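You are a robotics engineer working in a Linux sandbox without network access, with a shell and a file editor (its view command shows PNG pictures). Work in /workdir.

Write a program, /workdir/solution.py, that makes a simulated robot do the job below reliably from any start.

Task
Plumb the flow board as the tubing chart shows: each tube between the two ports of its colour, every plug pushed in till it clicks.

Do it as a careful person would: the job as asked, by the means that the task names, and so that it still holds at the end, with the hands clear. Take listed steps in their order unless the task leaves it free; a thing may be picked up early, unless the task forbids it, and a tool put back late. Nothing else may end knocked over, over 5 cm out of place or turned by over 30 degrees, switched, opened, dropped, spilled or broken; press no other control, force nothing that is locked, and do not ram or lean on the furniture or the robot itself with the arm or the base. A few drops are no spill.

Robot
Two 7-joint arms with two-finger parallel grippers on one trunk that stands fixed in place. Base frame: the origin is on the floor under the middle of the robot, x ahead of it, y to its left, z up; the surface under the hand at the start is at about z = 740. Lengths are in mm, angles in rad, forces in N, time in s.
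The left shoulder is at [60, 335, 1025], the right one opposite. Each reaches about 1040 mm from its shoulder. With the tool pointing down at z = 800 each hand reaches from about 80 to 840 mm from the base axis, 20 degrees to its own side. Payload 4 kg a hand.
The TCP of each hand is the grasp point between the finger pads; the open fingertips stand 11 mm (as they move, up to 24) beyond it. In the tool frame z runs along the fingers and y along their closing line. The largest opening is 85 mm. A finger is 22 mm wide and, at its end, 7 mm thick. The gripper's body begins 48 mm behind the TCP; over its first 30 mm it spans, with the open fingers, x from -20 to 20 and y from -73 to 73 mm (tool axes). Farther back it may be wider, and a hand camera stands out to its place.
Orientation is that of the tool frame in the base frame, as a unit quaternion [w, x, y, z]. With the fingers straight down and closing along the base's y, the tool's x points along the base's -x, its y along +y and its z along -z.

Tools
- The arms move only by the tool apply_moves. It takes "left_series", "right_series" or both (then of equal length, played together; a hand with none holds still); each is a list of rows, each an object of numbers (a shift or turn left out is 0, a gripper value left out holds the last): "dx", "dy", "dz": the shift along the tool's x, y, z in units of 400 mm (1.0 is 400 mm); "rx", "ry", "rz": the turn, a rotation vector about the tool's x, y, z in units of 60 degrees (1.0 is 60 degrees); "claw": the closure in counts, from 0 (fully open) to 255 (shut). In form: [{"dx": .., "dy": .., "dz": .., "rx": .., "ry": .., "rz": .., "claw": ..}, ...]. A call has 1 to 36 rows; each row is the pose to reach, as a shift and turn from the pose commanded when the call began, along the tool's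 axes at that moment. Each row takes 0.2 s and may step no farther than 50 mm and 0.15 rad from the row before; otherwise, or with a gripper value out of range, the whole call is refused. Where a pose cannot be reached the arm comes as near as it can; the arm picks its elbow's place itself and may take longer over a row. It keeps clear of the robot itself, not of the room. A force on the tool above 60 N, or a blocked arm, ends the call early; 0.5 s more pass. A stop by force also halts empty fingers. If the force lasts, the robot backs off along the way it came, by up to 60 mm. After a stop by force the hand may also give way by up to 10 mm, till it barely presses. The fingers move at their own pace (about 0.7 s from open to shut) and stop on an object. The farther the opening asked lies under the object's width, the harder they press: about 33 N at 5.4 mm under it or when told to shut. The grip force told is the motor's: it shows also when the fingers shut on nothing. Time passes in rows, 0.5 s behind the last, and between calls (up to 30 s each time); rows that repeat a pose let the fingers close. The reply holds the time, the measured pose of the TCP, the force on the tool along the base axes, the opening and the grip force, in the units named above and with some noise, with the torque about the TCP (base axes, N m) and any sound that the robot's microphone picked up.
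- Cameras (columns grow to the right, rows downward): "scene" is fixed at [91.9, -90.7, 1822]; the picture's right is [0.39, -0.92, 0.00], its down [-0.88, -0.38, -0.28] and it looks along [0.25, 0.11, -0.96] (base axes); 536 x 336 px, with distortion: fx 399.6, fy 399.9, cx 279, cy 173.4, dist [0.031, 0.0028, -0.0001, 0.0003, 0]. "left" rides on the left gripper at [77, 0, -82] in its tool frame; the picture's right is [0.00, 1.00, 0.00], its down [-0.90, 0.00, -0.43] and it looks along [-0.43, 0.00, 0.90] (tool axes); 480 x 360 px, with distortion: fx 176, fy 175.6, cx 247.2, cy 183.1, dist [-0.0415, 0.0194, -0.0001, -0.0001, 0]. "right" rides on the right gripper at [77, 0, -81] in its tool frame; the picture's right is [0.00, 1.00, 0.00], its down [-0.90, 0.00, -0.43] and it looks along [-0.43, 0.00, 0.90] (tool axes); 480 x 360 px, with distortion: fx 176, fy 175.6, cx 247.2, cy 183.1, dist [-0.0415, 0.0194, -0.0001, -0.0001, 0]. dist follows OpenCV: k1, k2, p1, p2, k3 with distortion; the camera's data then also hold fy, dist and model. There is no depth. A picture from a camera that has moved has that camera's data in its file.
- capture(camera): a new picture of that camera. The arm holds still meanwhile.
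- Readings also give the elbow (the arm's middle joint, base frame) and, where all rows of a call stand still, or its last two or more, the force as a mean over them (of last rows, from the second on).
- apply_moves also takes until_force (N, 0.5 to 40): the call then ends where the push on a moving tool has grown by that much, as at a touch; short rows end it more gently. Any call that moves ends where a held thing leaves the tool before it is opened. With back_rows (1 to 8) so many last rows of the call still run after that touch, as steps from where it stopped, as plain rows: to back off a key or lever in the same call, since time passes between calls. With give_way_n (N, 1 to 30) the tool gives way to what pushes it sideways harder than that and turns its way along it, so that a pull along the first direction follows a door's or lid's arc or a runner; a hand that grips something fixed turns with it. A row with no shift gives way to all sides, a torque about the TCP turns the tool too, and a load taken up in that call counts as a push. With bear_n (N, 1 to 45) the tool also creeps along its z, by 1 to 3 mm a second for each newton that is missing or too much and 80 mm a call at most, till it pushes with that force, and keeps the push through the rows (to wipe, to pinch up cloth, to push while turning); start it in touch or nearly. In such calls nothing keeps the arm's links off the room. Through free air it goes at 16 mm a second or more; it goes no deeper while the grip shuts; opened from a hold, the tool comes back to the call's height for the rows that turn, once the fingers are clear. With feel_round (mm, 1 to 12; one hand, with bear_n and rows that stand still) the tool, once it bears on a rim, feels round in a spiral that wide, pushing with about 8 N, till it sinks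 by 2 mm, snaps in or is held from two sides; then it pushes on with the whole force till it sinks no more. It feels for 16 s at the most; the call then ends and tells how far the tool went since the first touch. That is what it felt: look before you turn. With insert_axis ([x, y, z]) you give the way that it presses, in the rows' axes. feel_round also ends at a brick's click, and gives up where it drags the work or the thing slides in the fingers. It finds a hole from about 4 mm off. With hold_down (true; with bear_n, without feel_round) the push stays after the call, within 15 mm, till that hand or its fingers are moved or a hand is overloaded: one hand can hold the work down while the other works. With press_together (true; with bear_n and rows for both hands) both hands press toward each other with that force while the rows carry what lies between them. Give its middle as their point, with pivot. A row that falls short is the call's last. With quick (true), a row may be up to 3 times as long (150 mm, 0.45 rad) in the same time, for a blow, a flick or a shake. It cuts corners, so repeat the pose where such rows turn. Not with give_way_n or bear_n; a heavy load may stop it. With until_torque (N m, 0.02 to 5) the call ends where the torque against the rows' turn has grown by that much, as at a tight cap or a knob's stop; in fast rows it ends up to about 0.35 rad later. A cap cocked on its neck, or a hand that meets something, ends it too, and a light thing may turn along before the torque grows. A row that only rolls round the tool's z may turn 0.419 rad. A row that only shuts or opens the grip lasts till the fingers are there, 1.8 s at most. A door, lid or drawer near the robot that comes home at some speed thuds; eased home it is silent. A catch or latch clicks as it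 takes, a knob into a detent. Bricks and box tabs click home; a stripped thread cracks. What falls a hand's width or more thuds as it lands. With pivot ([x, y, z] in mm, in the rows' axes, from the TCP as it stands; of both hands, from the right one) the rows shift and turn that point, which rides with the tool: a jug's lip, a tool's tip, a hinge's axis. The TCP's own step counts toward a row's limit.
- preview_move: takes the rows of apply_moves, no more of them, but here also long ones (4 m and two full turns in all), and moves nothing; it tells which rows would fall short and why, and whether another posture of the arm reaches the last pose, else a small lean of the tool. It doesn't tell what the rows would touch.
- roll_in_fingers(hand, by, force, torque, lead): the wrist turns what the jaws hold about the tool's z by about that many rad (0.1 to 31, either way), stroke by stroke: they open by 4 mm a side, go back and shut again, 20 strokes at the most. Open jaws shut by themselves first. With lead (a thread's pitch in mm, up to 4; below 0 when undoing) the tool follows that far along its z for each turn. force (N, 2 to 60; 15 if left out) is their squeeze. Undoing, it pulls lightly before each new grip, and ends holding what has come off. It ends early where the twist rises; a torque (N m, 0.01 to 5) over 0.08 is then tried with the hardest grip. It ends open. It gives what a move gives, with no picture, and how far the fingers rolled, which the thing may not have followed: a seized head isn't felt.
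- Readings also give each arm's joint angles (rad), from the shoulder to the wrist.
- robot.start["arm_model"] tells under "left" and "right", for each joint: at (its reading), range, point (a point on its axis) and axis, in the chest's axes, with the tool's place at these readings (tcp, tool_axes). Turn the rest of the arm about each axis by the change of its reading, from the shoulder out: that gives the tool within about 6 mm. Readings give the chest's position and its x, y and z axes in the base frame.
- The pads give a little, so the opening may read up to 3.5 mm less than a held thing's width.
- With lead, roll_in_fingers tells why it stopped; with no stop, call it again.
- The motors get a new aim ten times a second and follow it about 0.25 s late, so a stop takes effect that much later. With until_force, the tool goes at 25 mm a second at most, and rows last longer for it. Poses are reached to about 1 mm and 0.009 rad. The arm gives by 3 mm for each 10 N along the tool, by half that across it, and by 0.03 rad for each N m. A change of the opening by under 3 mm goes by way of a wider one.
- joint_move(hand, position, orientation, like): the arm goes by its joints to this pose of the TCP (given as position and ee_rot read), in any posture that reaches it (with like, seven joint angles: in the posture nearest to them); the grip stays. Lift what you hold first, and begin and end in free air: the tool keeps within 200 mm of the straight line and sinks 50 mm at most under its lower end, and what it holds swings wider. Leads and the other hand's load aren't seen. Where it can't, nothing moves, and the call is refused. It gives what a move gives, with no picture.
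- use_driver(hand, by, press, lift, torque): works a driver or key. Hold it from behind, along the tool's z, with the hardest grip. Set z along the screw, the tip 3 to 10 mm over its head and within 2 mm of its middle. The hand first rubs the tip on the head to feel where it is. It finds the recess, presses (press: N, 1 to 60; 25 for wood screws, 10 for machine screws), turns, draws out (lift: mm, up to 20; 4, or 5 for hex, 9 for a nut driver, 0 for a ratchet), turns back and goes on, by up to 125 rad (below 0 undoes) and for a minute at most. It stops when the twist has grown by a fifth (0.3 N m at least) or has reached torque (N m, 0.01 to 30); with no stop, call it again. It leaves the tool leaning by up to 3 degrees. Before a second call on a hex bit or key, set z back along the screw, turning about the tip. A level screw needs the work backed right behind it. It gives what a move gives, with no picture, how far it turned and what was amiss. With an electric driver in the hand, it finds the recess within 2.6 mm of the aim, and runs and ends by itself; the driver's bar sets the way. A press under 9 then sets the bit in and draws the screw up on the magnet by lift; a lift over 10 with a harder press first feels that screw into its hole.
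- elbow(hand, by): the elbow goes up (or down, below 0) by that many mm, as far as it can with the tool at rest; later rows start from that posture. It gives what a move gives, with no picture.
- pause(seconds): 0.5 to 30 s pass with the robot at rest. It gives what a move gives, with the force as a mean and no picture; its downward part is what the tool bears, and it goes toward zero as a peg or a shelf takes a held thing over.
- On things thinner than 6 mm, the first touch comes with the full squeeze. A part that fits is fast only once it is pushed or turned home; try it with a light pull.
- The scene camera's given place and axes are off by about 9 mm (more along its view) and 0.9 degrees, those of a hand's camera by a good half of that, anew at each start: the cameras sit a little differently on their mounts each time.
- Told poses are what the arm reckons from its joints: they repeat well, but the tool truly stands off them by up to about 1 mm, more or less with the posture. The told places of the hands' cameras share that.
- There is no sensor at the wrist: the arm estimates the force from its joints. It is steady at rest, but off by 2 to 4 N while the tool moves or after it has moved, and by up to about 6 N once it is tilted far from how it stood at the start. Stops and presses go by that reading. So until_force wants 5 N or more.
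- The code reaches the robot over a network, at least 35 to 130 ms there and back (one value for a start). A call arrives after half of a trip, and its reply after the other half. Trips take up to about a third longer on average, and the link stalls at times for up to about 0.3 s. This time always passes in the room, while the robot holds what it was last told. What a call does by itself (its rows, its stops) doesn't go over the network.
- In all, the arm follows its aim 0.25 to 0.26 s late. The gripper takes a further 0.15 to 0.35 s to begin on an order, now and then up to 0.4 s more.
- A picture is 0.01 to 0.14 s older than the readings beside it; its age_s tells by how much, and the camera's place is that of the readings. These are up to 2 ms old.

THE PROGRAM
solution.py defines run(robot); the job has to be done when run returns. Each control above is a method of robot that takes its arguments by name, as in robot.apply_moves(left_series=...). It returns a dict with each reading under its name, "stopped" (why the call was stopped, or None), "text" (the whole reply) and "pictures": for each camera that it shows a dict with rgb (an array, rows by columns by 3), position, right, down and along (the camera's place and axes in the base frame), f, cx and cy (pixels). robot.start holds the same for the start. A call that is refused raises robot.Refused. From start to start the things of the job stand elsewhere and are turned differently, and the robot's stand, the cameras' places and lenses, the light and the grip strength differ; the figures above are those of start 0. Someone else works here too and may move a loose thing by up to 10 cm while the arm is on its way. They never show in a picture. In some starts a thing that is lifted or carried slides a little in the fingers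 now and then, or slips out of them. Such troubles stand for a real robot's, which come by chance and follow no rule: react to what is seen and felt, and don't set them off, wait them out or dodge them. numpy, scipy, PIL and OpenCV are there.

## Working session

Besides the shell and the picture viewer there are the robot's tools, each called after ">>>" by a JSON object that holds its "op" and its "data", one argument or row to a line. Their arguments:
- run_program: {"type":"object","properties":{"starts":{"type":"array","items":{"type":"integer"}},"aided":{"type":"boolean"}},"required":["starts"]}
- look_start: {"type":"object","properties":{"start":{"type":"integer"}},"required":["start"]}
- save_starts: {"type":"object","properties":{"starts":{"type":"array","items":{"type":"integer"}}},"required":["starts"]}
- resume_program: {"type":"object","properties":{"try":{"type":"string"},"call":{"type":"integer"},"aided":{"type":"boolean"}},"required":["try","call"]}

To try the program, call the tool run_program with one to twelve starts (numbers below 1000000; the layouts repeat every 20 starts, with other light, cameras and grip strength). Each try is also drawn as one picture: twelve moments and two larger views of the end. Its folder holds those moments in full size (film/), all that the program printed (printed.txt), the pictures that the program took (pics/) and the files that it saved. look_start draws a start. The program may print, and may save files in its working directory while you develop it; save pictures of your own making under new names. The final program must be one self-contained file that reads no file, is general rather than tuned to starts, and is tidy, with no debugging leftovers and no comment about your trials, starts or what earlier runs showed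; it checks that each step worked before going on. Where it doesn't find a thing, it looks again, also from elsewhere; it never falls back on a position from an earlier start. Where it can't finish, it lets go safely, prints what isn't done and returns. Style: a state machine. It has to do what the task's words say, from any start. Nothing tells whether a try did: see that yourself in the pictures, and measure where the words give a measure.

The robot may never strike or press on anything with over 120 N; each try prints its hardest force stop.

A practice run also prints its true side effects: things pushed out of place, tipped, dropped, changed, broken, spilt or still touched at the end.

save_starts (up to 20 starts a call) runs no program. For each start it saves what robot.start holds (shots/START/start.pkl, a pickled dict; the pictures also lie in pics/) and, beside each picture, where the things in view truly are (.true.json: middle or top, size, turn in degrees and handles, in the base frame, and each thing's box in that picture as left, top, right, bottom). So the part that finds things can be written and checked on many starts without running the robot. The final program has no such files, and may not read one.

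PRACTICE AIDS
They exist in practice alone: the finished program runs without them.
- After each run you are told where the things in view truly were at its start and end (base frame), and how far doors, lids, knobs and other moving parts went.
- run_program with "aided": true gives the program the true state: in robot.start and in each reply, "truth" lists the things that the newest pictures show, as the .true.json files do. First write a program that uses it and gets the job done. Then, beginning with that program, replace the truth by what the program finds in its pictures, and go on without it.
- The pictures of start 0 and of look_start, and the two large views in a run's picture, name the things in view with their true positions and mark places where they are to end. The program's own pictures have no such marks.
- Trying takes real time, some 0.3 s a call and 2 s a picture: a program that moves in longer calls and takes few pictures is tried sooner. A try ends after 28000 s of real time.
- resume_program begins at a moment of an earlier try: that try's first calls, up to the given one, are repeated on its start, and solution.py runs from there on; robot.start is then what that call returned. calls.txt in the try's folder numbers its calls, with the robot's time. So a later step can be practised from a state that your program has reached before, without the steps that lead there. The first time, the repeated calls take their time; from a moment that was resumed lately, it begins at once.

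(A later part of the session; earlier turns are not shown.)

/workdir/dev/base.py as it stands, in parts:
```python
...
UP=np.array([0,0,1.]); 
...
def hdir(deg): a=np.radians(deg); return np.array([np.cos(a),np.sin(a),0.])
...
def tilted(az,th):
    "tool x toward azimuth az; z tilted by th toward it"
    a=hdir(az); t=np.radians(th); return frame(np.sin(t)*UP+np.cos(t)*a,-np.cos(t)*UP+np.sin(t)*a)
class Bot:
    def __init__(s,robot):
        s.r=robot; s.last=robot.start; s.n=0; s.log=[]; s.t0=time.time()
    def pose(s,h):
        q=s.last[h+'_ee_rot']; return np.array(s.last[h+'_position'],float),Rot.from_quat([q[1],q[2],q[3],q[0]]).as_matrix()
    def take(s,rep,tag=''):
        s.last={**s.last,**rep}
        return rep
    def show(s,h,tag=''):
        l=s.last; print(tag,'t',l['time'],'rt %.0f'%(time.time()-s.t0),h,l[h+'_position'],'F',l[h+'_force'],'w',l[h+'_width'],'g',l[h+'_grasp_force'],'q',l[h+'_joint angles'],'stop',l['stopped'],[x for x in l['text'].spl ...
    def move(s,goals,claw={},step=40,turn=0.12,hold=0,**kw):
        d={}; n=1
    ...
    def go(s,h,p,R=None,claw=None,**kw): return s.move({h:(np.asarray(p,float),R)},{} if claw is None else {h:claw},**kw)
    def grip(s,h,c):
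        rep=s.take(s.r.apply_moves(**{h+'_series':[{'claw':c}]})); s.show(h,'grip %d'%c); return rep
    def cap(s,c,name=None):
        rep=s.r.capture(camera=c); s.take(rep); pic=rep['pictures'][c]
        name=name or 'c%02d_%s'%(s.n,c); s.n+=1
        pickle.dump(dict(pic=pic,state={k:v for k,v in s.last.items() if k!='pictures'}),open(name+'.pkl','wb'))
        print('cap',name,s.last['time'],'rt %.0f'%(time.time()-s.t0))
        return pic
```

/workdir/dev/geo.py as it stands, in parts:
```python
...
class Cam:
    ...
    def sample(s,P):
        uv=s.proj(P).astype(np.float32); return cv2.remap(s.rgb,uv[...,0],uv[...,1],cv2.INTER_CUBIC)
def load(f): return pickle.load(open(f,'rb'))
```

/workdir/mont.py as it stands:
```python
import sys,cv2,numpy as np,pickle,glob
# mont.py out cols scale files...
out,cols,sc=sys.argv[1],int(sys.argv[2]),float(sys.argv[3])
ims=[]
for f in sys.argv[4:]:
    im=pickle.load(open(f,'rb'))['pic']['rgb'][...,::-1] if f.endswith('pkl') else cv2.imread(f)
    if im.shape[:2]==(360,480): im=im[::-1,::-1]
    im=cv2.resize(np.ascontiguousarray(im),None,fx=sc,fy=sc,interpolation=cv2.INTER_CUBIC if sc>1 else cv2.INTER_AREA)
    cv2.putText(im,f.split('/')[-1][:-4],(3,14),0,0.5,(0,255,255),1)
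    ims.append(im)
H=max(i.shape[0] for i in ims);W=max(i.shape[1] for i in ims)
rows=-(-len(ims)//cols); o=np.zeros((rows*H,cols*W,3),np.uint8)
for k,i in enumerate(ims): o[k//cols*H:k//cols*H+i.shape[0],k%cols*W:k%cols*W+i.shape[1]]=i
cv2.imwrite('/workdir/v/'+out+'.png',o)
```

```bash
cd /workdir; python3 -c "
import pickle
for f in ('c10_right','c13_scene','c14_right','c15_scene','c16_scene'):
    d=pickle.load(open('runs/002_start2/'+f+'.pkl','rb'))['state']
    print(d['right_position'],[(t['centre'],t['yaw'],t['tilt']) for t in d['truth'] if t['name']=='blue tube plug'])
"
cat > dev/e3.py <<'E'
def plugs(b,col):
    return [t for t in b.last['truth'] if t['name']==col+' tube plug']
def pp(b,col): print('   PLUGS',[(t['centre'],t['yaw'],t['tilt']) for t in plugs(b,col)])
B0=np.array([429,0,740.]); RB=Rot.from_rotvec([0,0,np.radians(-95.3)]).as_matrix()
def port(u,v): return B0+RB@[u+.42,v-.16,45]
def run(robot):
    b=Bot(robot)
    c=np.array([404,-380,747.]); az=99+90; a=hdir(az)
    R=tilted(az,0)
    p=c-a*3+UP*18.5
    b.go('right',p+UP*60,R,claw=150); b.cap('right')
    b.go('right',p,R); b.cap('right')
    b.grip('right',255)
    b.go('right',p+UP*200,R)
    b.go('right',[380,-80,1190],tilted(230,-10)); 
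    for i in range(3): b.cap('scene'); pp(b,'blue'); 
    b.go('left',[380,80,960],tilted(130,-30),claw=120); b.cap('left'); pp(b,'blue'); b.cap('right'); pp(b,'blue')
    c=np.array(min(plugs(b,'blue'),key=lambda t:t['centre'][2])['centre'])
    for az in (100,160,130):
        R=tilted(az,-30); p=c+UP*4-R@[0,0,16]
        b.go('left',p+hdir(az)*40,R); b.cap('left'); pp(b,'blue')
    b.go('left',p,R,step=10); b.cap('left'); pp(b,'blue'); b.cap('scene')
    b.grip('left',255); b.cap('left'); pp(b,'blue'); b.cap('scene'); b.cap('right')
E
cat dev/base.py dev/e3.py > solution.py
```

```text
[401.7, -438.6, 824.2] [([392.0, -368.0, 747.0], 83.0, 90), ([385.0, -436.0, 805.0], 94.0, 90)]
[420.7, -329.7, 1099.8] [([484.0, -315.0, 832.0], 23.0, 5), ([439.0, -333.0, 1082.0], 170.0, 2)]
[420.7, -329.7, 1099.8] [([484.0, -316.0, 831.0], 24.0, 5), ([439.0, -333.0, 1082.0], 170.0, 2)]
[420.7, -329.7, 1099.8] [([483.0, -317.0, 831.0], 23.0, 5), ([439.0, -333.0, 1082.0], 170.0, 2)]
[420.7, -329.7, 1099.8] [([483.0, -317.0, 830.0], 23.0, 5), ([439.0, -333.0, 1082.0], 170.0, 2)]
```

>>> {"op": "run_program", "data": {
  "starts": [7],
  "aided": true
}}

```text
start 7: the program ran to its end; ended at 22 s after 26 calls; force stops 0; side effects: flow blue tube a is still touched; flow blue tube b is still touched; picture: runs/004_start7/film.png
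truly, at the start (base frame, mm): red tube middle [559.0, -226.0, 744.0]; red tube plug middle [463.0, -247.0, 747.0], turned 121.0 degrees; red tube plug middle [498.0, -303.0, 747.0], turned 125.0 degrees; yellow tube middle [591.0, -293.0, 743.0]; yellow tube plug middle [575.0, -136.0, 747.0], turned 93.0 degrees; yellow tube plug middle [607.0, -450.0, 747.0], turned -177.0 degrees; blue tube middle [489.0, -343.0, 742.0]; blue tube plug middle [391.0, -315.0, 747.0], turned 98.0 degrees; blue tube plug middle [404.0, -380.0, 747.0], turned 99.0 degrees; green tube middle [534.0, 354.0, 743.0]; green tube plug middle [446.0, 397.0, 747.0], turned 81.0 degrees; green tube plug middle [439.0, 332.0, 747.0], turned 82.0 degrees; black tube middle [438.0, 223.0, 743.0]; black tube plug middle [362.0, 285.0, 747.0], turned 69.0 degrees; black tube plug middle [341.0, 222.0, 747.0], turned 69.0 degrees; flow board middle [429.0, 0.0, 762.0], turned -95.0 degrees
truly, at the end (base frame, mm): red tube middle [559.0, -226.0, 744.0]; red tube plug middle [464.0, -246.0, 747.0], turned 122.0 degrees; red tube plug middle [498.0, -302.0, 747.0], turned 122.0 degrees; yellow tube middle [591.0, -293.0, 743.0]; yellow tube plug middle [575.0, -136.0, 747.0], turned 96.0 degrees; yellow tube plug middle [607.0, -450.0, 747.0], turned -178.0 degrees; blue tube middle [424.0, -45.0, 1042.0]; blue tube plug middle [423.0, -29.0, 874.0], turned 46.0 degrees; blue tube plug middle [381.0, -81.0, 1171.0], turned -131.0 degrees; green tube middle [534.0, 354.0, 743.0]; black tube middle [438.0, 223.0, 743.0]; black tube plug middle [362.0, 285.0, 747.0], turned 69.0 degrees; black tube plug middle [341.0, 222.0, 747.0], turned 69.0 degrees; flow board middle [429.0, 0.0, 762.0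], turned -95.0 degrees; tubing chart middle [750.0, -51.0, 873.0], turned -79.0 degrees
one ["right joints allow a turn about the tool's z of: [6.283, -0.524]"]
cap c02_scene 9.1 rt 11
   PLUGS [([422.0, 13.0, 883.0], 49.0, 17), ([380.0, -81.0, 1171.0], -131.0, 80)]
cap c03_scene 9.1 rt 12
   PLUGS [([422.0, 9.0, 882.0], 49.0, 16), ([380.0, -81.0, 1171.0], -131.0, 80)]
cap c04_scene 9.1 rt 13
   PLUGS [([422.0, 7.0, 881.0], 49.0, 16), ([380.0, -81.0, 1171.0], -131.0, 80)]
move err 0.4 t 11.8 rt 16 left [380.2, 79.9, 960.3] F [0.0, -0.1, 1.1] w 45.2 g 0.1 q [-0.553, 0.253, -1.257, 2.238, 0.382, 0.326, 3.054] stop None ["left joints allow a turn about the tool's z of: [0.873, -6.283]"]
cap c05_left 11.8 rt 16
   PLUGS [([420.0, -26.0, 876.0], 48.0, 11), ([380.0, -81.0, 1171.0], -131.0, 80)]
cap c06_right 11.8 rt 17
   PLUGS [([420.0, -26.0, 876.0], 48.0, 11), ([380.0, -81.0, 1171.0], -131.0, 80)]
move err 0.6 t 13.6 rt 19 left [412.0, 20.9, 893.6] F [0.0, -0.1, -0.3] w 45.2 g 0.0 q [-0.368, 0.878, -1.335, 2.04, 1.033, 0.583, 3.061] stop None ["left joints allow a turn about the tool's z of: [0.175, -6.283]"]
cap c07_left 13.6 rt 20
   PLUGS [([419.0, -32.0, 875.0], 47.0, 11), ([381.0, -81.0, 1171.0], -131.0, 80)]
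move err 1.1 t 16.2 rt 23 left [374.3, -8.6, 893.9] F [1.0, 0.1, 0.0] w 45.2 g 0.1 q [0.932, 0.372, -0.131, 2.152, 1.1, 0.424, 1.463] stop None ["left joints allow a turn about the tool's z of: [1.745, -6.283]"]
cap c08_left 16.2 rt 24
   PLUGS [([419.0, -32.0, 875.0], 47.0, 11), ([381.0, -81.0, 1171.0], -131.0, 80)]
move err 0.5 t 18.0 rt 25 left [389.2, 10.3, 894.1] F [-0.1, -2.4, 0.8] w 45.2 g 0.1 q [0.253, 0.386, -0.586, 2.22, 1.145, 0.162, 2.168] stop None ["left joints allow a turn about the tool's z of: [1.047, -6.283]"]
cap c09_left 18.0 rt 26
   PLUGS [([419.0, -32.0, 875.0], 47.0, 11), ([381.0, -81.0, 1171.0], -131.0, 80)]
move err 0.6 t 19.5 rt 27 left [414.9, -20.3, 893.4] F [-1.1, 0.2, -2.1] w 45.2 g 0.1 q [0.246, 0.476, -0.648, 2.1, 1.1, 0.251, 2.227] stop None ["left joints allow a turn about the tool's z of: [1.047, -6.283]"]
cap c10_left 19.5 rt 27
   PLUGS [([419.0, -32.0, 875.0], 47.0, 11), ([381.0, -81.0, 1171.0], -131.0, 80)]
cap c11_scene 19.5 rt 28
grip 255 t 21.6 rt 29 left [415.3, -20.2, 893.3] F [0.8, -1.1, -0.1] w 14.0 g 32.5 q [0.271, 0.466, -0.611, 2.112, 1.129, 0.223, 2.194] stop None ["left joints allow a turn about the tool's z of: [1.047, -6.283]"]
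cap c12_left 21.6 rt 30
   PLUGS [([423.0, -29.0, 874.0], 46.0, 10), ([381.0, -81.0, 1171.0], -131.0, 80)]
cap c13_scene 21.6 rt 30
cap c14_right 21.6 rt 31
```

```bash
cd /workdir; R=$(ls -d runs/*|tail -1); grep PLUGS $R/printed.txt | head -8; python3 mont.py a 4 0.9 $R/c0[14-9]*.pkl $R/c1*.pkl
```

```text
   PLUGS [([422.0, 13.0, 883.0], 49.0, 17), ([380.0, -81.0, 1171.0], -131.0, 80)]
   PLUGS [([422.0, 9.0, 882.0], 49.0, 16), ([380.0, -81.0, 1171.0], -131.0, 80)]
   PLUGS [([422.0, 7.0, 881.0], 49.0, 16), ([380.0, -81.0, 1171.0], -131.0, 80)]
   PLUGS [([420.0, -26.0, 876.0], 48.0, 11), ([380.0, -81.0, 1171.0], -131.0, 80)]
   PLUGS [([420.0, -26.0, 876.0], 48.0, 11), ([380.0, -81.0, 1171.0], -131.0, 80)]
   PLUGS [([419.0, -32.0, 875.0], 47.0, 11), ([381.0, -81.0, 1171.0], -131.0, 80)]
   PLUGS [([419.0, -32.0, 875.0], 47.0, 11), ([381.0, -81.0, 1171.0], -131.0, 80)]
   PLUGS [([419.0, -32.0, 875.0], 47.0, 11), ([381.0, -81.0, 1171.0], -131.0, 80)]
```

View /workdir/v/a.png

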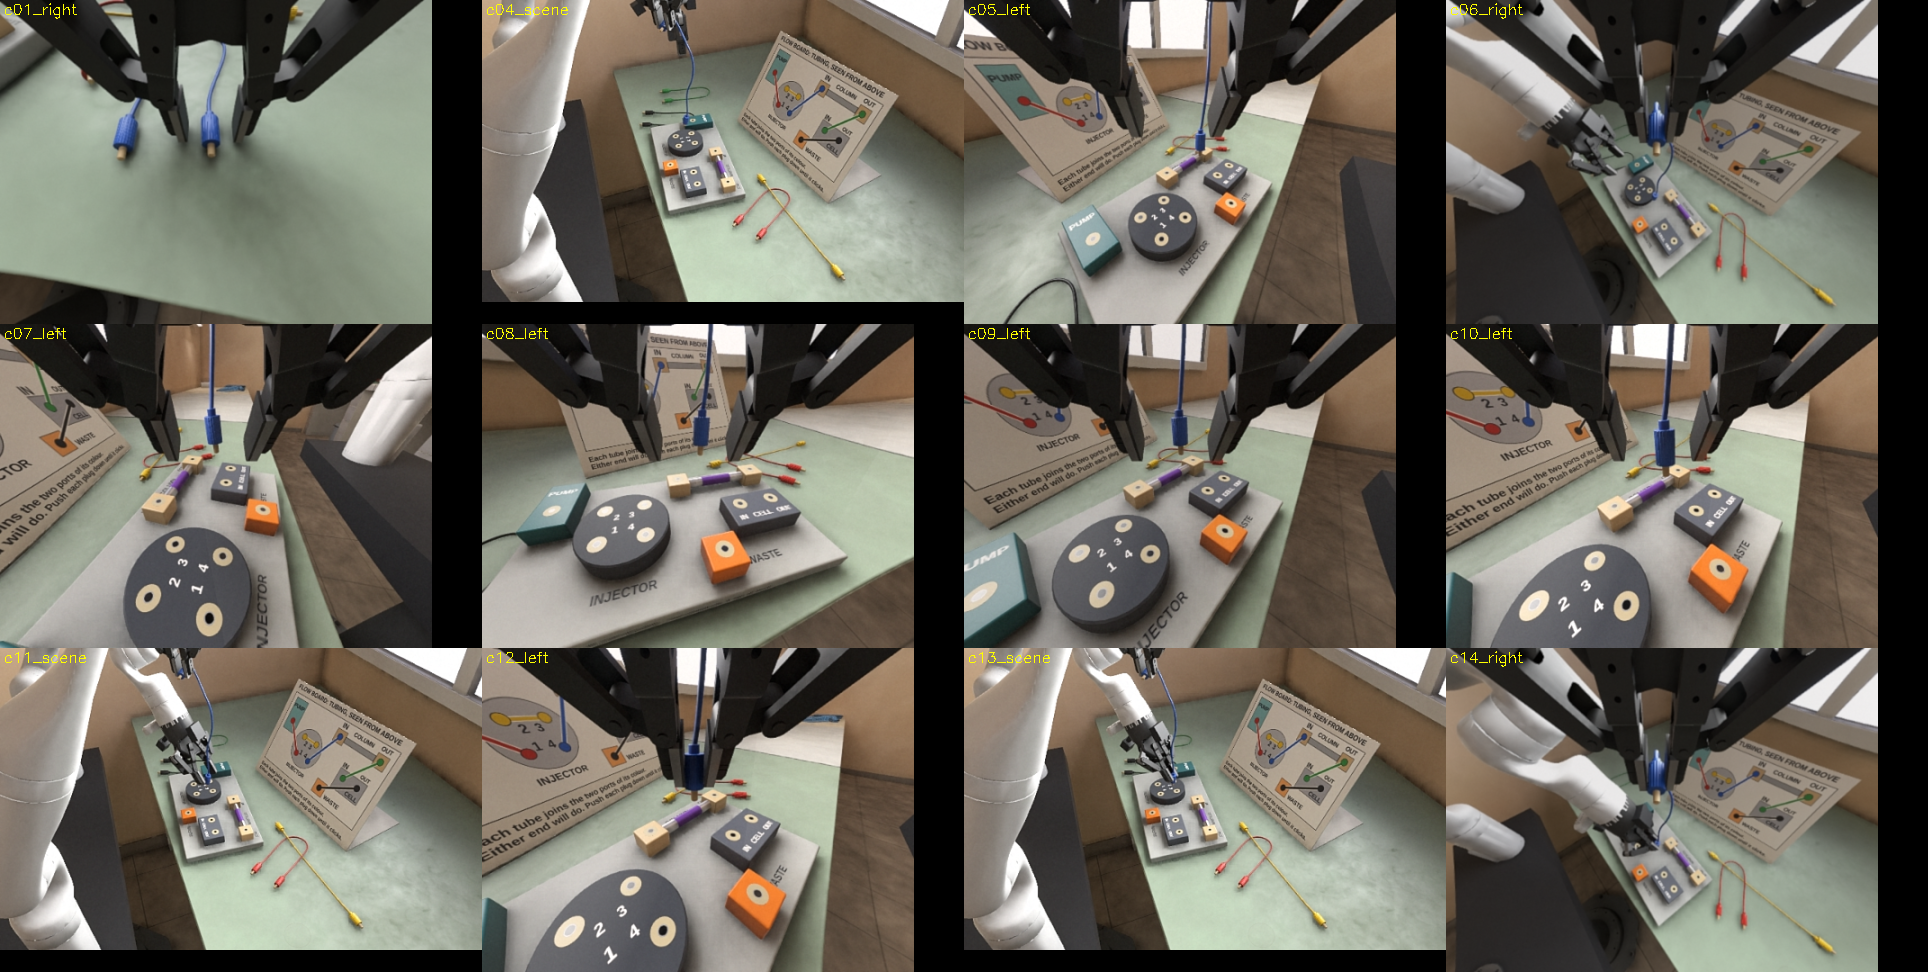

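```bash
cd /workdir; cat > t.py <<'E'
import sys; sys.path.insert(0,'dev')
from geo import *
x,Rb=pickle.load(open('dev/ba7.pkl','rb')); cl=x[30:36]; cr=x[40:46]
out=[]
for f,cc,c,a in (('c10_left',cl,[419,-32,875],[np.sin(.19)*np.cos(np.radians(137)),np.sin(.19)*np.sin(np.radians(137)),-np.cos(.19)]),('c12_left',cl,[423,-29,874],[np.sin(.19)*np.cos(np.radians(137)),np.sin(.19)*np.sin(np.radians(137)),-np.cos(.19)]),('c08_left',cl,[419,-32,875],[np.sin(.19)*np.cos(np.radians(137)),np.sin(.19)*np.sin(np.radians(137)),-np.cos(.19)]),('c01_right',cr,[404,-380,747],[np.cos(np.radians(189)),np.sin(np.radians(189)),0])):
    C=Cam(load('runs/004_start7/'+f+'.pkl')['pic'],cc); a=np.array(a); n=np.cross(a,c-C.p); n/=np.linalg.norm(n)
    U,V=np.meshgrid(np.arange(-20,20,.1),np.arange(-35,35,.1))
    im=C.sample(c+U[...,None]*n+V[...,None]*a)[...,::-1].copy()
    for k in range(-35,35,5): cv2.line(im,(0,(k+35)*10),(400,(k+35)*10),(0,0,255)); cv2.putText(im,str(k),(0,(k+35)*10),0,.4,(0,255,255))
    for k in range(-20,20,5): cv2.line(im,((k+20)*10,0),((k+20)*10,700),(0,0,255))
    out.append(im)
cv2.imwrite('v/a.png',np.hstack(out))
E
python3 t.py
```

```text
(no output)
```

View /workdir/v/a.png

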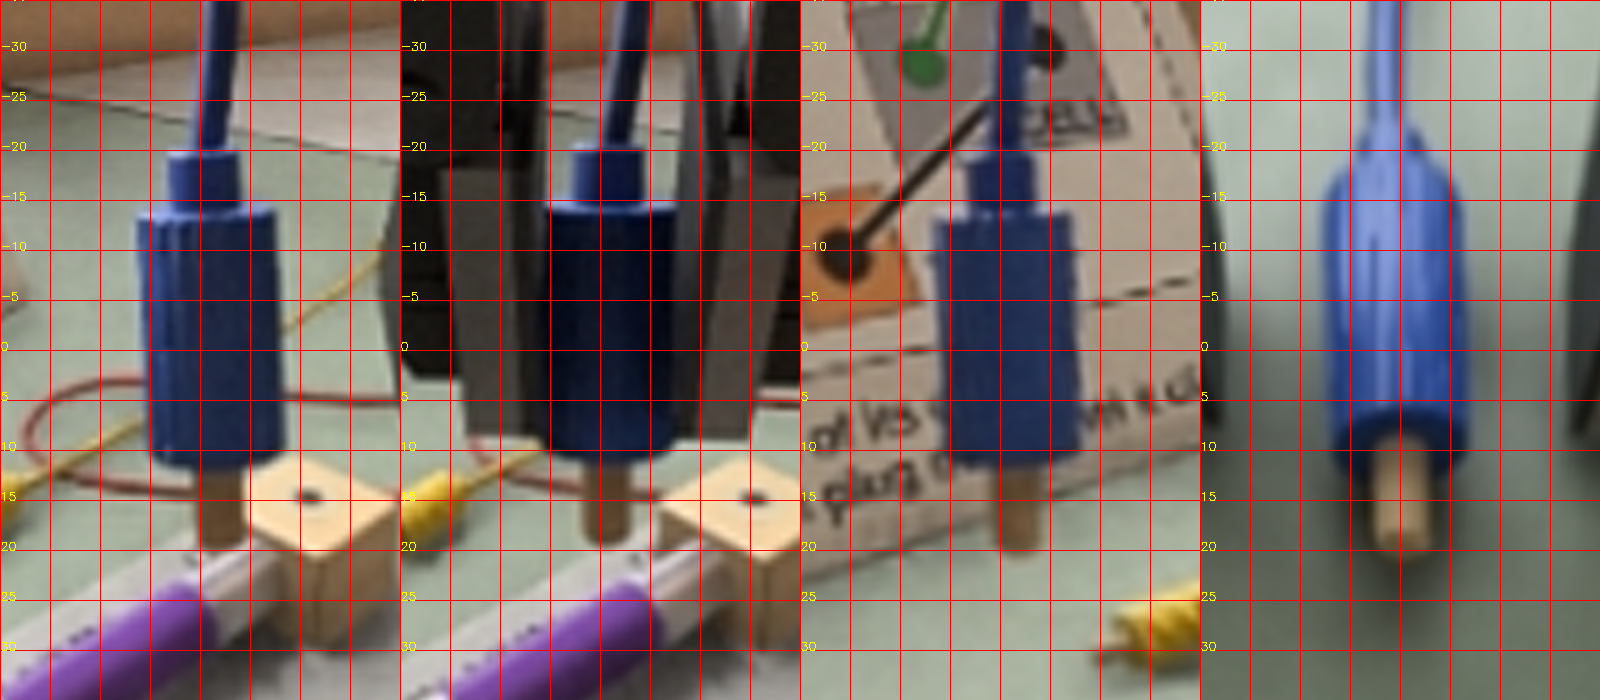

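```bash
cd /workdir; cat > dev/e4.py <<'E'
def plugs(b,col):
    return [t for t in b.last['truth'] if t['name']==col+' tube plug']
def pp(b,col): print('   PLUGS',[(t['centre'],t['yaw'],t['tilt']) for t in plugs(b,col)])
B0=np.array([429,0,740.]); RB=Rot.from_rotvec([0,0,np.radians(-95.3)]).as_matrix()
def port(u,v): return B0+RB@[u+.42,v-.16,45]
def run(robot):
    b=Bot(robot)
    c=np.array([423,-29,874.3]); a=np.sin(.18)*hdir(136)-np.cos(.18)*UP
    p,R=b.pose('left'); tip=R.T@(c+20*a); ax=R.T@a; print(tip,ax); tip[1]=0
    th=-np.degrees(np.arctan2(ax[0],ax[2])); R=tilted(130,th)
    P=port(-31,-33); print('port',P,th)
    b.move({'left':(P+UP*10-R@tip,R),'right':([400,-120,1000],tilted(230,-30))})
    for off in ([0,0],[1.5,0],[3,0],[-1.5,0],[-3,0],[0,1.5],[0,3],[0,-1.5],[0,-3]):
        o=hdir(130)*off[0]+hdir(220)*off[1]
        b.go('left',P+UP*4+o-R@tip,R)
        b.go('left',P-UP*6+o-R@tip,R,until_force=6,step=1.5)
        p1,R1=b.pose('left'); print('OFF',off,np.round(p1+R1@tip-P,1),b.last['left_force'],bool(b.last['stopped'])); pp(b,'blue')
        b.go('left',P+UP*4+o-R@tip,R)
    b.go('left',P+UP*4-R@tip,R); b.cap('left')
    for d in (2,5,7,9,10,11,12,13,14,15):
        p1,R1=b.pose('left'); 
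        b.go('left',p1-UP*(d-(-4 if d==2 else last)),None,hold=2); last=d
        p1,R1=b.pose('left'); print('DEPTH',d,np.round(p1+R1@tip-P,1),b.last['left_force'],[x for x in b.last['text'].split('\n') if not x.startswith(('left','right_','chest','time'))]); pp(b,'blue')
    print([k for k in b.last])
    b.cap('left'); b.cap('scene')
    b.grip('left',180); b.go('left',b.pose('left')[0]-R[:,2]*120); b.cap('left'); pp(b,'blue')
E
cat dev/base.py dev/e4.py > solution.py
```

```text
(no output)
```

>>> {"op": "resume_program", "data": {
  "try": "runs/004_start7",
  "call": 26,
  "aided": true
}}

```text
start 7: the program ran to its end; ended at 68 s after 45 calls; force stops 21, the hardest at 87 N; side effects: none; picture: runs/005_start7/film.png
truly, at the start (base frame, mm): red tube middle [559.0, -226.0, 744.0]; red tube plug middle [463.0, -247.0, 747.0], turned 121.0 degrees; red tube plug middle [498.0, -303.0, 747.0], turned 125.0 degrees; yellow tube middle [591.0, -293.0, 743.0]; yellow tube plug middle [575.0, -136.0, 747.0], turned 93.0 degrees; yellow tube plug middle [607.0, -450.0, 747.0], turned -177.0 degrees; blue tube middle [489.0, -343.0, 742.0]; blue tube plug middle [391.0, -315.0, 747.0], turned 98.0 degrees; blue tube plug middle [404.0, -380.0, 747.0], turned 99.0 degrees; green tube middle [534.0, 354.0, 743.0]; green tube plug middle [446.0, 397.0, 747.0], turned 81.0 degrees; green tube plug middle [439.0, 332.0, 747.0], turned 82.0 degrees; black tube middle [438.0, 223.0, 743.0]; black tube plug middle [362.0, 285.0, 747.0], turned 69.0 degrees; black tube plug middle [341.0, 222.0, 747.0], turned 69.0 degrees; flow board middle [429.0, 0.0, 762.0], turned -95.0 degrees
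truly, at the end (base frame, mm): red tube middle [559.0, -226.0, 744.0]; red tube plug middle [464.0, -246.0, 747.0], turned 122.0 degrees; red tube plug middle [498.0, -302.0, 747.0], turned 122.0 degrees; yellow tube middle [591.0, -293.0, 743.0]; yellow tube plug middle [575.0, -136.0, 747.0], turned 96.0 degrees; yellow tube plug middle [607.0, -450.0, 747.0], turned -178.0 degrees; blue tube middle [497.0, 31.0, 782.0]; blue tube plug middle [436.0, -39.0, 771.0], turned 80.0 degrees; blue tube plug middle [410.0, 122.0, 772.0], turned -160.0 degrees; green tube middle [534.0, 354.0, 743.0]; green tube plug middle [446.0, 397.0, 747.0], turned 81.0 degrees; green tube plug middle [439.0, 332.0, 747.0], turned 82.0 degrees; black tube middle [438.0, 223.0, 743.0]; black tube plug middle [362.0, 285.0, 747.0], turned 69.0 degrees; flow board middle [429.0, 0.0, 762.0], turned -95.0 degrees; tubing chart middle [750.0, -51.0, 873.0], turned -79.0 degrees
8] ['stops so far: 21, the hardest at 87 N']
   PLUGS [([431.0, -35.0, 780.0], 41.0, 28), ([411.0, 122.0, 772.0], -161.0, 65)]
move err 0.9 t 63.3 rt 74 left [419.2, -20.4, 784.6] F [-0.9, 1.6, 13.2] w 13.7 g 31.5 q [1.15, 1.08, 0.611, 2.501, 0.309, -1.393, 2.712] stop None ["left joints allow a turn about the tool's z of: [1.745, -6.283]", 'stops so far: 21, the hardest at 87 N']
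DEPTH 14 [-77.1 -16.8 896.2] [-0.9, 1.6, 13.2] ['stops so far: 21, the hardest at 87 N']
   PLUGS [([432.0, -35.0, 780.0], 41.0, 28), ([411.0, 122.0, 772.0], -161.0, 65)]
move err 1.1 t 64.4 rt 76 left [419.2, -20.9, 784.6] F [-2.1, 0.2, 13.4] w 13.7 g 31.6 q [1.15, 1.079, 0.611, 2.499, 0.311, -1.391, 2.712] stop None ["left joints allow a turn about the tool's z of: [1.745, -6.283]", 'stops so far: 21, the hardest at 87 N']
DEPTH 15 [-75.2 -17.1 896.4] [-2.1, 0.2, 13.4] ['stops so far: 21, the hardest at 87 N']
   PLUGS [([432.0, -35.0, 780.0], 41.0, 28), ([411.0, 122.0, 772.0], -161.0, 65)]
['stopped', 'text', 'time', 'left_position', 'left_ee_rot', 'left_force', 'left_torque', 'left_width', 'left_grasp_force', 'left_joint angles', 'left_elbow', 'right_position', 'right_ee_rot', 'right_force', 'right_torque', 'right_width', 'right_grasp_force', 'right_joint angles', 'right_elbow', 'chest position', 'chest axes', 'taken', 'truth', 'pictures', 'arm_model', "left joints allow a turn about the tool's z of", "right joints allow a turn about the tool's z of", 'heard', 'stops so far', 'stopped in row 2 (right hand)', 'stopped in row 4 (left hand)', 'stopped in row 1 (left hand)', 'stopped in row 2 (left hand)', 'stopped in row 3 (left hand)', 'left_mean force', 'right_mean force']
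cap c01_left 64.4 rt 77
cap c02_scene 64.4 rt 78
grip 180 t 66.6 rt 80 left [418.7, -21.1, 785.1] F [-1.8, -2.8, -0.5] w 25.4 g 0.0 q [1.152, 1.077, 0.611, 2.501, 0.311, -1.389, 2.712] stop None ["left joints allow a turn about the tool's z of: [1.745, -6.283]", 'stops so far: 21, the hardest at 87 N']
move err 107.0 t 68.3 rt 82 left [412.8, -13.4, 793.9] F [-0.1, -0.4, -2.2] w 25.7 g 0.1 q [0.946, 0.979, 0.342, 2.531, 0.244, -1.342, 2.972] stop None ['left hand out of reach, approached as far as the arm can: row 1 (row 1: joint 4 at its end (1 is at the shoulder); short by 22.0 mm and 0.0 rad)', "left joints allow a turn about the tool's z of: [0.175, -6.283]", 'stops so far: 21, the hardest at 87 N']
cap c03_left 68.3 rt 83
   PLUGS [([436.0, -39.0, 771.0], 80.0, 73), ([410.0, 122.0, 772.0], -160.0, 63)]
```

```bash
cd /workdir; R=$(ls -d runs/*|tail -1); grep -v -e ^move -e ^cap $R/printed.txt | cut -c1-200; python3 mont.py a 4 0.9 $R/c*.pkl
```

```text
[-683.4287861   304.96345219 -589.71401783] [ 0.65264724 -0.01817657  0.75744386]
port [398.80646157  33.51226995 785.        ] -40.74964626106757
OFF [0, 0] [ 148.9 -196.1  881.6] [-2.3, -3.4, 0.6] True
   PLUGS [([420.0, -25.0, 777.0], 41.0, 45), ([407.0, 116.0, 786.0], -167.0, 69)]
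OFF [1.5, 0] [ 104.5 -160.8  892.3] [-0.7, -0.9, -0.4] True
   PLUGS [([422.0, -26.0, 777.0], 41.0, 41), ([411.0, 122.0, 772.0], -165.0, 64)]
OFF [3, 0] [ 46.  -89.3 901.7] [0.2, -1.5, 0.7] True
   PLUGS [([423.0, -28.0, 778.0], 41.0, 37), ([411.0, 122.0, 772.0], -164.0, 64)]
OFF [-1.5, 0] [ -7.1 -36.4 902.4] [-0.5, -1.6, 0.2] True
   PLUGS [([425.0, -29.0, 779.0], 40.0, 32), ([411.0, 122.0, 772.0], -164.0, 64)]
OFF [-3, 0] [-53.1 -23.  900. ] [0.0, -1.7, -0.3] True
   PLUGS [([426.0, -29.0, 780.0], 40.0, 30), ([411.0, 122.0, 772.0], -163.0, 64)]
OFF [0, 1.5] [-93.4 -10.9 895.7] [-1.0, -1.4, -1.3] True
   PLUGS [([427.0, -30.0, 781.0], 41.0, 28), ([411.0, 122.0, 772.0], -163.0, 64)]
OFF [0, 3] [-85.4 -14.7 896.5] [0.8, -1.3, -2.0] True
   PLUGS [([429.0, -30.0, 781.0], 41.0, 28), ([411.0, 122.0, 772.0], -162.0, 65)]
OFF [0, -1.5] [-86.2  -8.4 896.2] [1.3, -0.9, -0.5] True
   PLUGS [([429.0, -31.0, 781.0], 41.0, 28), ([411.0, 122.0, 772.0], -162.0, 65)]
OFF [0, -3] [-70.9 -27.  898.1] [-0.3, -0.9, 1.3] True
   PLUGS [([430.0, -31.0, 780.0], 41.0, 29), ([411.0, 122.0, 772.0], -161.0, 65)]
DEPTH 2 [-84.5 -13.5 896. ] [-2.1, -6.2, 24.2] ['stops so far: 20, the hardest at 87 N']
   PLUGS [([431.0, -33.0, 781.0], 41.0, 28), ([411.0, 122.0, 772.0], -161.0, 65)]
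DEPTH 5 [-82.7 -15.  896. ] [-3.8, -2.3, 32.2] ['stops so far: 20, the hardest at 87 N']
   PLUGS [([431.0, -34.0, 780.0], 41.0, 28), ([411.0, 122.0, 772.0], -161.0, 65)]
DEPTH 7 [-79.7 -17.9 896.1] [-5.0, -3.8, 34.0] ['stops so far: 20, the hardest at 87 N']
   PLUGS [([430.0, -34.0, 780.0], 41.0, 28), ([411.0, 122.0, 772.0], -161.0, 65)]
DEPTH 9 [-76.7 -13.5 896.4] [-0.5, -2.1, 0.6] ['stops so far: 21, the hardest at 87 N', 'stopped in row 3 (left hand): the force on the tool passed its limit at 60 N (the readings are from after the s
   PLUGS [([432.0, -34.0, 780.0], 41.0, 28), ([411.0, 122.0, 772.0], -161.0, 65)]
DEPTH 10 [-77.1 -16.5 896.3] [-0.7, -0.9, 2.9] ['stops so far: 21, the hardest at 87 N']
   PLUGS [([431.0, -35.0, 780.0], 41.0, 28), ([411.0, 122.0, 772.0], -161.0, 65)]
DEPTH 11 [-78.  -16.2 896.2] [-1.3, -1.9, 5.1] ['stops so far: 21, the hardest at 87 N']
   PLUGS [([431.0, -35.0, 780.0], 41.0, 28), ([411.0, 122.0, 772.0], -161.0, 65)]
DEPTH 12 [-78.  -16.2 896.2] [-2.1, -1.8, 7.7] ['stops so far: 21, the hardest at 87 N']
   PLUGS [([431.0, -35.0, 780.0], 41.0, 28), ([411.0, 122.0, 772.0], -161.0, 65)]
DEPTH 13 [-77.9 -16.2 896.2] [-2.6, -1.0, 9.8] ['stops so far: 21, the hardest at 87 N']
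   PLUGS [([431.0, -35.0, 780.0], 41.0, 28), ([411.0, 122.0, 772.0], -161.0, 65)]
DEPTH 14 [-77.1 -16.8 896.2] [-0.9, 1.6, 13.2] ['stops so far: 21, the hardest at 87 N']
   PLUGS [([432.0, -35.0, 780.0], 41.0, 28), ([411.0, 122.0, 772.0], -161.0, 65)]
DEPTH 15 [-75.2 -17.1 896.4] [-2.1, 0.2, 13.4] ['stops so far: 21, the hardest at 87 N']
   PLUGS [([432.0, -35.0, 780.0], 41.0, 28), ([411.0, 122.0, 772.0], -161.0, 65)]
['stopped', 'text', 'time', 'left_position', 'left_ee_rot', 'left_force', 'left_torque', 'left_width', 'left_grasp_force', 'left_joint angles', 'left_elbow', 'right_position', 'right_ee_rot', 'right_f
grip 180 t 66.6 rt 80 left [418.7, -21.1, 785.1] F [-1.8, -2.8, -0.5] w 25.4 g 0.0 q [1.152, 1.077, 0.611, 2.501, 0.311, -1.389, 2.712] stop None ["left joints allow a turn about the tool's z of: [1.7
   PLUGS [([436.0, -39.0, 771.0], 80.0, 73), ([410.0, 122.0, 772.0], -160.0, 63)]
```

View /workdir/v/a.png

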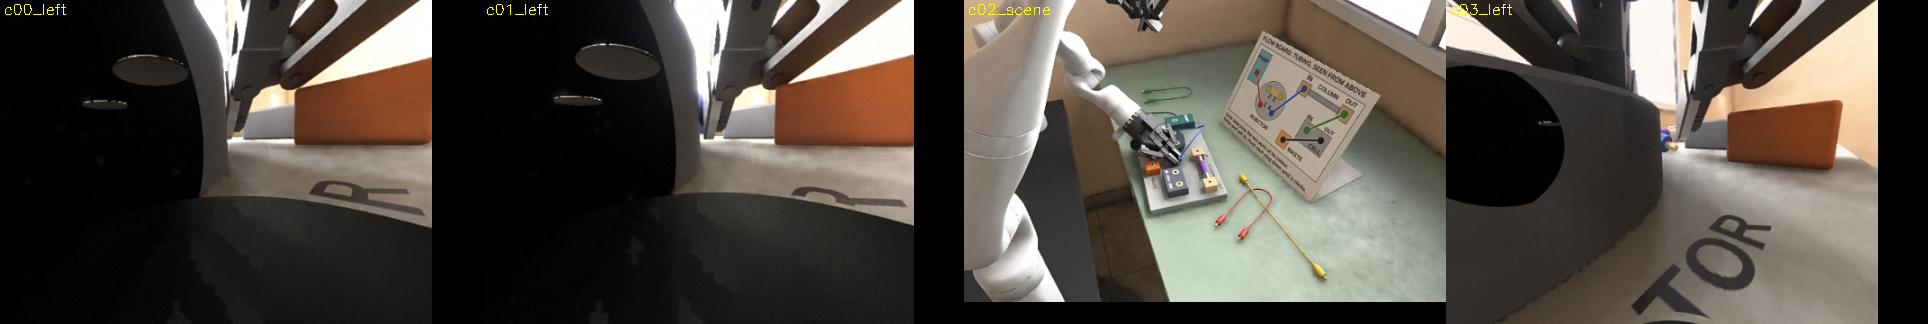

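```bash
cd /workdir; grep -h heard runs/005_start7/printed.txt | grep -o "heard[^']*" | sort | uniq -c; grep -o "stop stopped[^\[]*" runs/005_start7/printed.txt | sort | uniq -c | cut -c1-260; sed -i 's/tip=R.T@(c+20\*a); ax=R.T@a; print(tip,ax)/tip=R.T@(c+20*a-p); ax=R.T@a; print(tip,ax); assert abs(tip).max()<60/; /print(\[k for k in b.last\])/d' dev/e4.py
python3 - <<'E'
s=open('dev/base.py').read()
s=s.replace("l=s.last; print(tag,","l=s.last; print(file=LOG,flush=True,*(tag,").replace("'chest','time'))])\n    def move","'chest','time'))]))\n    def move").replace("print('cap',name,s.last['time'],'rt %.0f'%(time.time()-s.t0))","print('cap',name,s.last['time'],'rt %.0f'%(time.time()-s.t0),file=LOG,flush=True)").replace("class Bot:\n    def __init__(s,robot):\n","class Bot:\n    def __init__(s,robot):\n        global LOG; LOG=open('log.txt','w')\n")
open('dev/base.py','w').write(s)
E
cat dev/base.py dev/e4.py > solution.py
```

```text
      1 heard
      2 heard: thud, thud
      9 stop stopped in row 1 (left hand): the force on the tool changed by as much as was asked; the commanded pose now lies on the row's line, as far along as the tool got 
      6 stop stopped in row 2 (left hand): the force on the tool passed its limit at 60 N (the readings are from after the stop); the commanded pose is now the measured one 
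      1 stop stopped in row 2 (left hand): the force on the tool passed its limit at 64 N (the readings are from after the stop); the commanded pose is now the measured one 
      2 stop stopped in row 2 (right hand): the force on the tool passed its limit at 60 N (the readings are from after the stop); the commanded pose is now the measured one 
      4 stop stopped in row 3 (left hand): the force on the tool passed its limit at 60 N (the readings are from after the stop); the commanded pose is now the measured one 
      2 stop stopped in row 3 (left hand): the force on the tool passed its limit at 63 N (the readings are from after the stop); the commanded pose is now the measured one 
      1 stop stopped in row 3 (left hand): the force on the tool passed its limit at 67 N (the readings are from after the stop); the commanded pose is now the measured one 
      2 stop stopped in row 3 (left hand): the force on the tool passed its limit at 68 N (the readings are from after the stop); the commanded pose is now the measured one 
      1 stop stopped in row 3 (left hand): the force on the tool passed its limit at 82 N (the readings are from after the stop); the commanded pose is now the measured one 
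      2 stop stopped in row 3 (left hand): the force on the tool passed its limit at 86 N (the readings are from after the stop); the commanded pose is now the measured one 
      1 stop stopped in row 4 (left hand): the force on the tool passed its limit at 87 N (the readings are from after the stop); the commanded pose is now the measured one 
```

>>> {"op": "resume_program", "data": {
  "try": "runs/004_start7",
  "call": 26,
  "aided": true
}}

```text
start 7: the program ran to its end; ended at 72 s after 45 calls; force stops 0; side effects: flow blue tube b is still touched; picture: runs/006_start7/film.png
truly, at the start (base frame, mm): red tube middle [559.0, -226.0, 744.0]; red tube plug middle [463.0, -247.0, 747.0], turned 121.0 degrees; red tube plug middle [498.0, -303.0, 747.0], turned 125.0 degrees; yellow tube middle [591.0, -293.0, 743.0]; yellow tube plug middle [575.0, -136.0, 747.0], turned 93.0 degrees; yellow tube plug middle [607.0, -450.0, 747.0], turned -177.0 degrees; blue tube middle [489.0, -343.0, 742.0]; blue tube plug middle [391.0, -315.0, 747.0], turned 98.0 degrees; blue tube plug middle [404.0, -380.0, 747.0], turned 99.0 degrees; green tube middle [534.0, 354.0, 743.0]; green tube plug middle [446.0, 397.0, 747.0], turned 81.0 degrees; green tube plug middle [439.0, 332.0, 747.0], turned 82.0 degrees; black tube middle [438.0, 223.0, 743.0]; black tube plug middle [362.0, 285.0, 747.0], turned 69.0 degrees; black tube plug middle [341.0, 222.0, 747.0], turned 69.0 degrees; flow board middle [429.0, 0.0, 762.0], turned -95.0 degrees
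truly, at the end (base frame, mm): red tube middle [559.0, -226.0, 744.0]; red tube plug middle [464.0, -246.0, 747.0], turned 122.0 degrees; red tube plug middle [498.0, -302.0, 747.0], turned 122.0 degrees; yellow tube middle [591.0, -293.0, 743.0]; yellow tube plug middle [575.0, -136.0, 747.0], turned 96.0 degrees; yellow tube plug middle [607.0, -450.0, 747.0], turned -178.0 degrees; blue tube middle [469.0, -58.0, 903.0]; blue tube plug middle [415.0, 18.0, 796.0], turned 57.0 degrees; blue tube plug middle [404.0, -114.0, 983.0], turned -131.0 degrees; green tube middle [534.0, 354.0, 743.0]; flow board middle [429.0, 0.0, 762.0], turned -95.0 degrees; tubing chart middle [750.0, -51.0, 873.0], turned -79.0 degrees
-0.5] False
   PLUGS [([402.0, 32.0, 808.0], 45.0, 1), ([404.0, -114.0, 983.0], -131.0, 60)]
OFF [1.5, 0] [ 1.3 -1.  -0.1] [0.1, -1.2, 3.7] False
   PLUGS [([401.0, 32.0, 805.0], 46.0, 1), ([404.0, -114.0, 983.0], -131.0, 60)]
OFF [3, 0] [ 0.4  0.3 -1.8] [-0.8, -4.3, 3.2] False
   PLUGS [([400.0, 34.0, 803.0], 45.0, 1), ([404.0, -114.0, 983.0], -131.0, 60)]
OFF [-1.5, 0] [ 2.2 -1.2 -0. ] [-1.1, -1.6, 3.8] False
   PLUGS [([402.0, 32.0, 805.0], 46.0, 1), ([404.0, -114.0, 983.0], -131.0, 60)]
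OFF [-3, 0] [ 2.2 -2.5  0.3] [-0.2, -1.9, -2.0] True
   PLUGS [([401.0, 31.0, 805.0], 46.0, 0), ([404.0, -114.0, 983.0], -131.0, 60)]
OFF [0, 1.5] [ 0.6 -1.6  3.7] [0.7, -2.0, -3.1] False
   PLUGS [([400.0, 31.0, 809.0], 46.0, 1), ([404.0, -114.0, 983.0], -131.0, 60)]
OFF [0, 3] [-0.3 -2.8  0.2] [1.0, -0.4, 1.2] True
   PLUGS [([399.0, 30.0, 805.0], 46.0, 1), ([404.0, -114.0, 983.0], -131.0, 60)]
OFF [0, -1.5] [ 0.9 -1.6  0.1] [0.0, -0.4, 1.1] True
   PLUGS [([400.0, 32.0, 805.0], 46.0, 1), ([404.0, -114.0, 983.0], -131.0, 60)]
OFF [0, -3] [3.3 0.6 0.1] [0.4, 0.1, 1.0] False
   PLUGS [([403.0, 34.0, 805.0], 46.0, 1), ([404.0, -114.0, 983.0], -131.0, 60)]
DEPTH 2 [4.  1.6 0.1] [-1.1, 0.2, 3.7] []
   PLUGS [([403.0, 35.0, 805.0], 46.0, 1), ([404.0, -114.0, 983.0], -131.0, 60)]
DEPTH 5 [4.1 1.4 0.1] [-2.1, 1.5, 9.4] []
   PLUGS [([403.0, 35.0, 805.0], 46.0, 1), ([404.0, -114.0, 983.0], -131.0, 60)]
DEPTH 7 [4.3 1.3 0. ] [-2.9, 2.1, 14.1] []
   PLUGS [([403.0, 35.0, 805.0], 46.0, 1), ([404.0, -114.0, 983.0], -131.0, 60)]
DEPTH 9 [5.  0.6 0.1] [-3.4, 2.3, 15.6] []
   PLUGS [([404.0, 34.0, 805.0], 46.0, 3), ([404.0, -114.0, 983.0], -131.0, 60)]
DEPTH 10 [5.2 0.3 0. ] [-2.8, 2.4, 15.9] []
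   PLUGS [([404.0, 34.0, 805.0], 46.0, 3), ([404.0, -114.0, 983.0], -131.0, 60)]
DEPTH 11 [ 5.5  0.  -0. ] [-3.9, 2.1, 18.6] []
   PLUGS [([405.0, 33.0, 805.0], 46.0, 3), ([404.0, -114.0, 983.0], -131.0, 60)]
DEPTH 12 [ 6.3 -0.8 -0.4] [-3.3, 1.7, 19.7] []
   PLUGS [([405.0, 33.0, 805.0], 46.0, 4), ([404.0, -114.0, 983.0], -131.0, 60)]
DEPTH 13 [ 6.6 -1.1 -0.5] [-3.5, 1.9, 21.6] []
   PLUGS [([405.0, 33.0, 805.0], 46.0, 5), ([404.0, -114.0, 983.0], -131.0, 60)]
DEPTH 14 [ 6.7 -1.7 -0.5] [-3.8, 2.9, 23.8] []
   PLUGS [([406.0, 32.0, 805.0], 46.0, 5), ([404.0, -114.0, 983.0], -131.0, 60)]
DEPTH 15 [ 7.  -2.  -0.5] [-3.8, 2.3, 24.9] []
   PLUGS [([406.0, 32.0, 805.0], 45.0, 5), ([404.0, -114.0, 983.0], -131.0, 60)]
   PLUGS [([415.0, 18.0, 796.0], 57.0, 64), ([404.0, -114.0, 983.0], -131.0, 60)]
```

```bash
cd /workdir; R=$(ls -d runs/*|tail -1); head -8 $R/printed.txt | cut -c1-200; grep -n heard $R/log.txt | cut -c1-500; python3 mont.py a 4 0.9 $R/c*.pkl
```

```text
[12.66185052 -0.14960126 37.30512194] [ 0.65201855 -0.01981115  0.75794415]
port [398.80646157  33.51226995 785.        ] -40.703637773394135
OFF [0, 0] [ 2.2 -1.4  3.3] [-0.3, -1.3, -0.5] False
   PLUGS [([402.0, 32.0, 808.0], 45.0, 1), ([404.0, -114.0, 983.0], -131.0, 60)]
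OFF [1.5, 0] [ 1.3 -1.  -0.1] [0.1, -1.2, 3.7] False
   PLUGS [([401.0, 32.0, 805.0], 46.0, 1), ([404.0, -114.0, 983.0], -131.0, 60)]
OFF [3, 0] [ 0.4  0.3 -1.8] [-0.8, -4.3, 3.2] False
   PLUGS [([400.0, 34.0, 803.0], 45.0, 1), ([404.0, -114.0, 983.0], -131.0, 60)]
```

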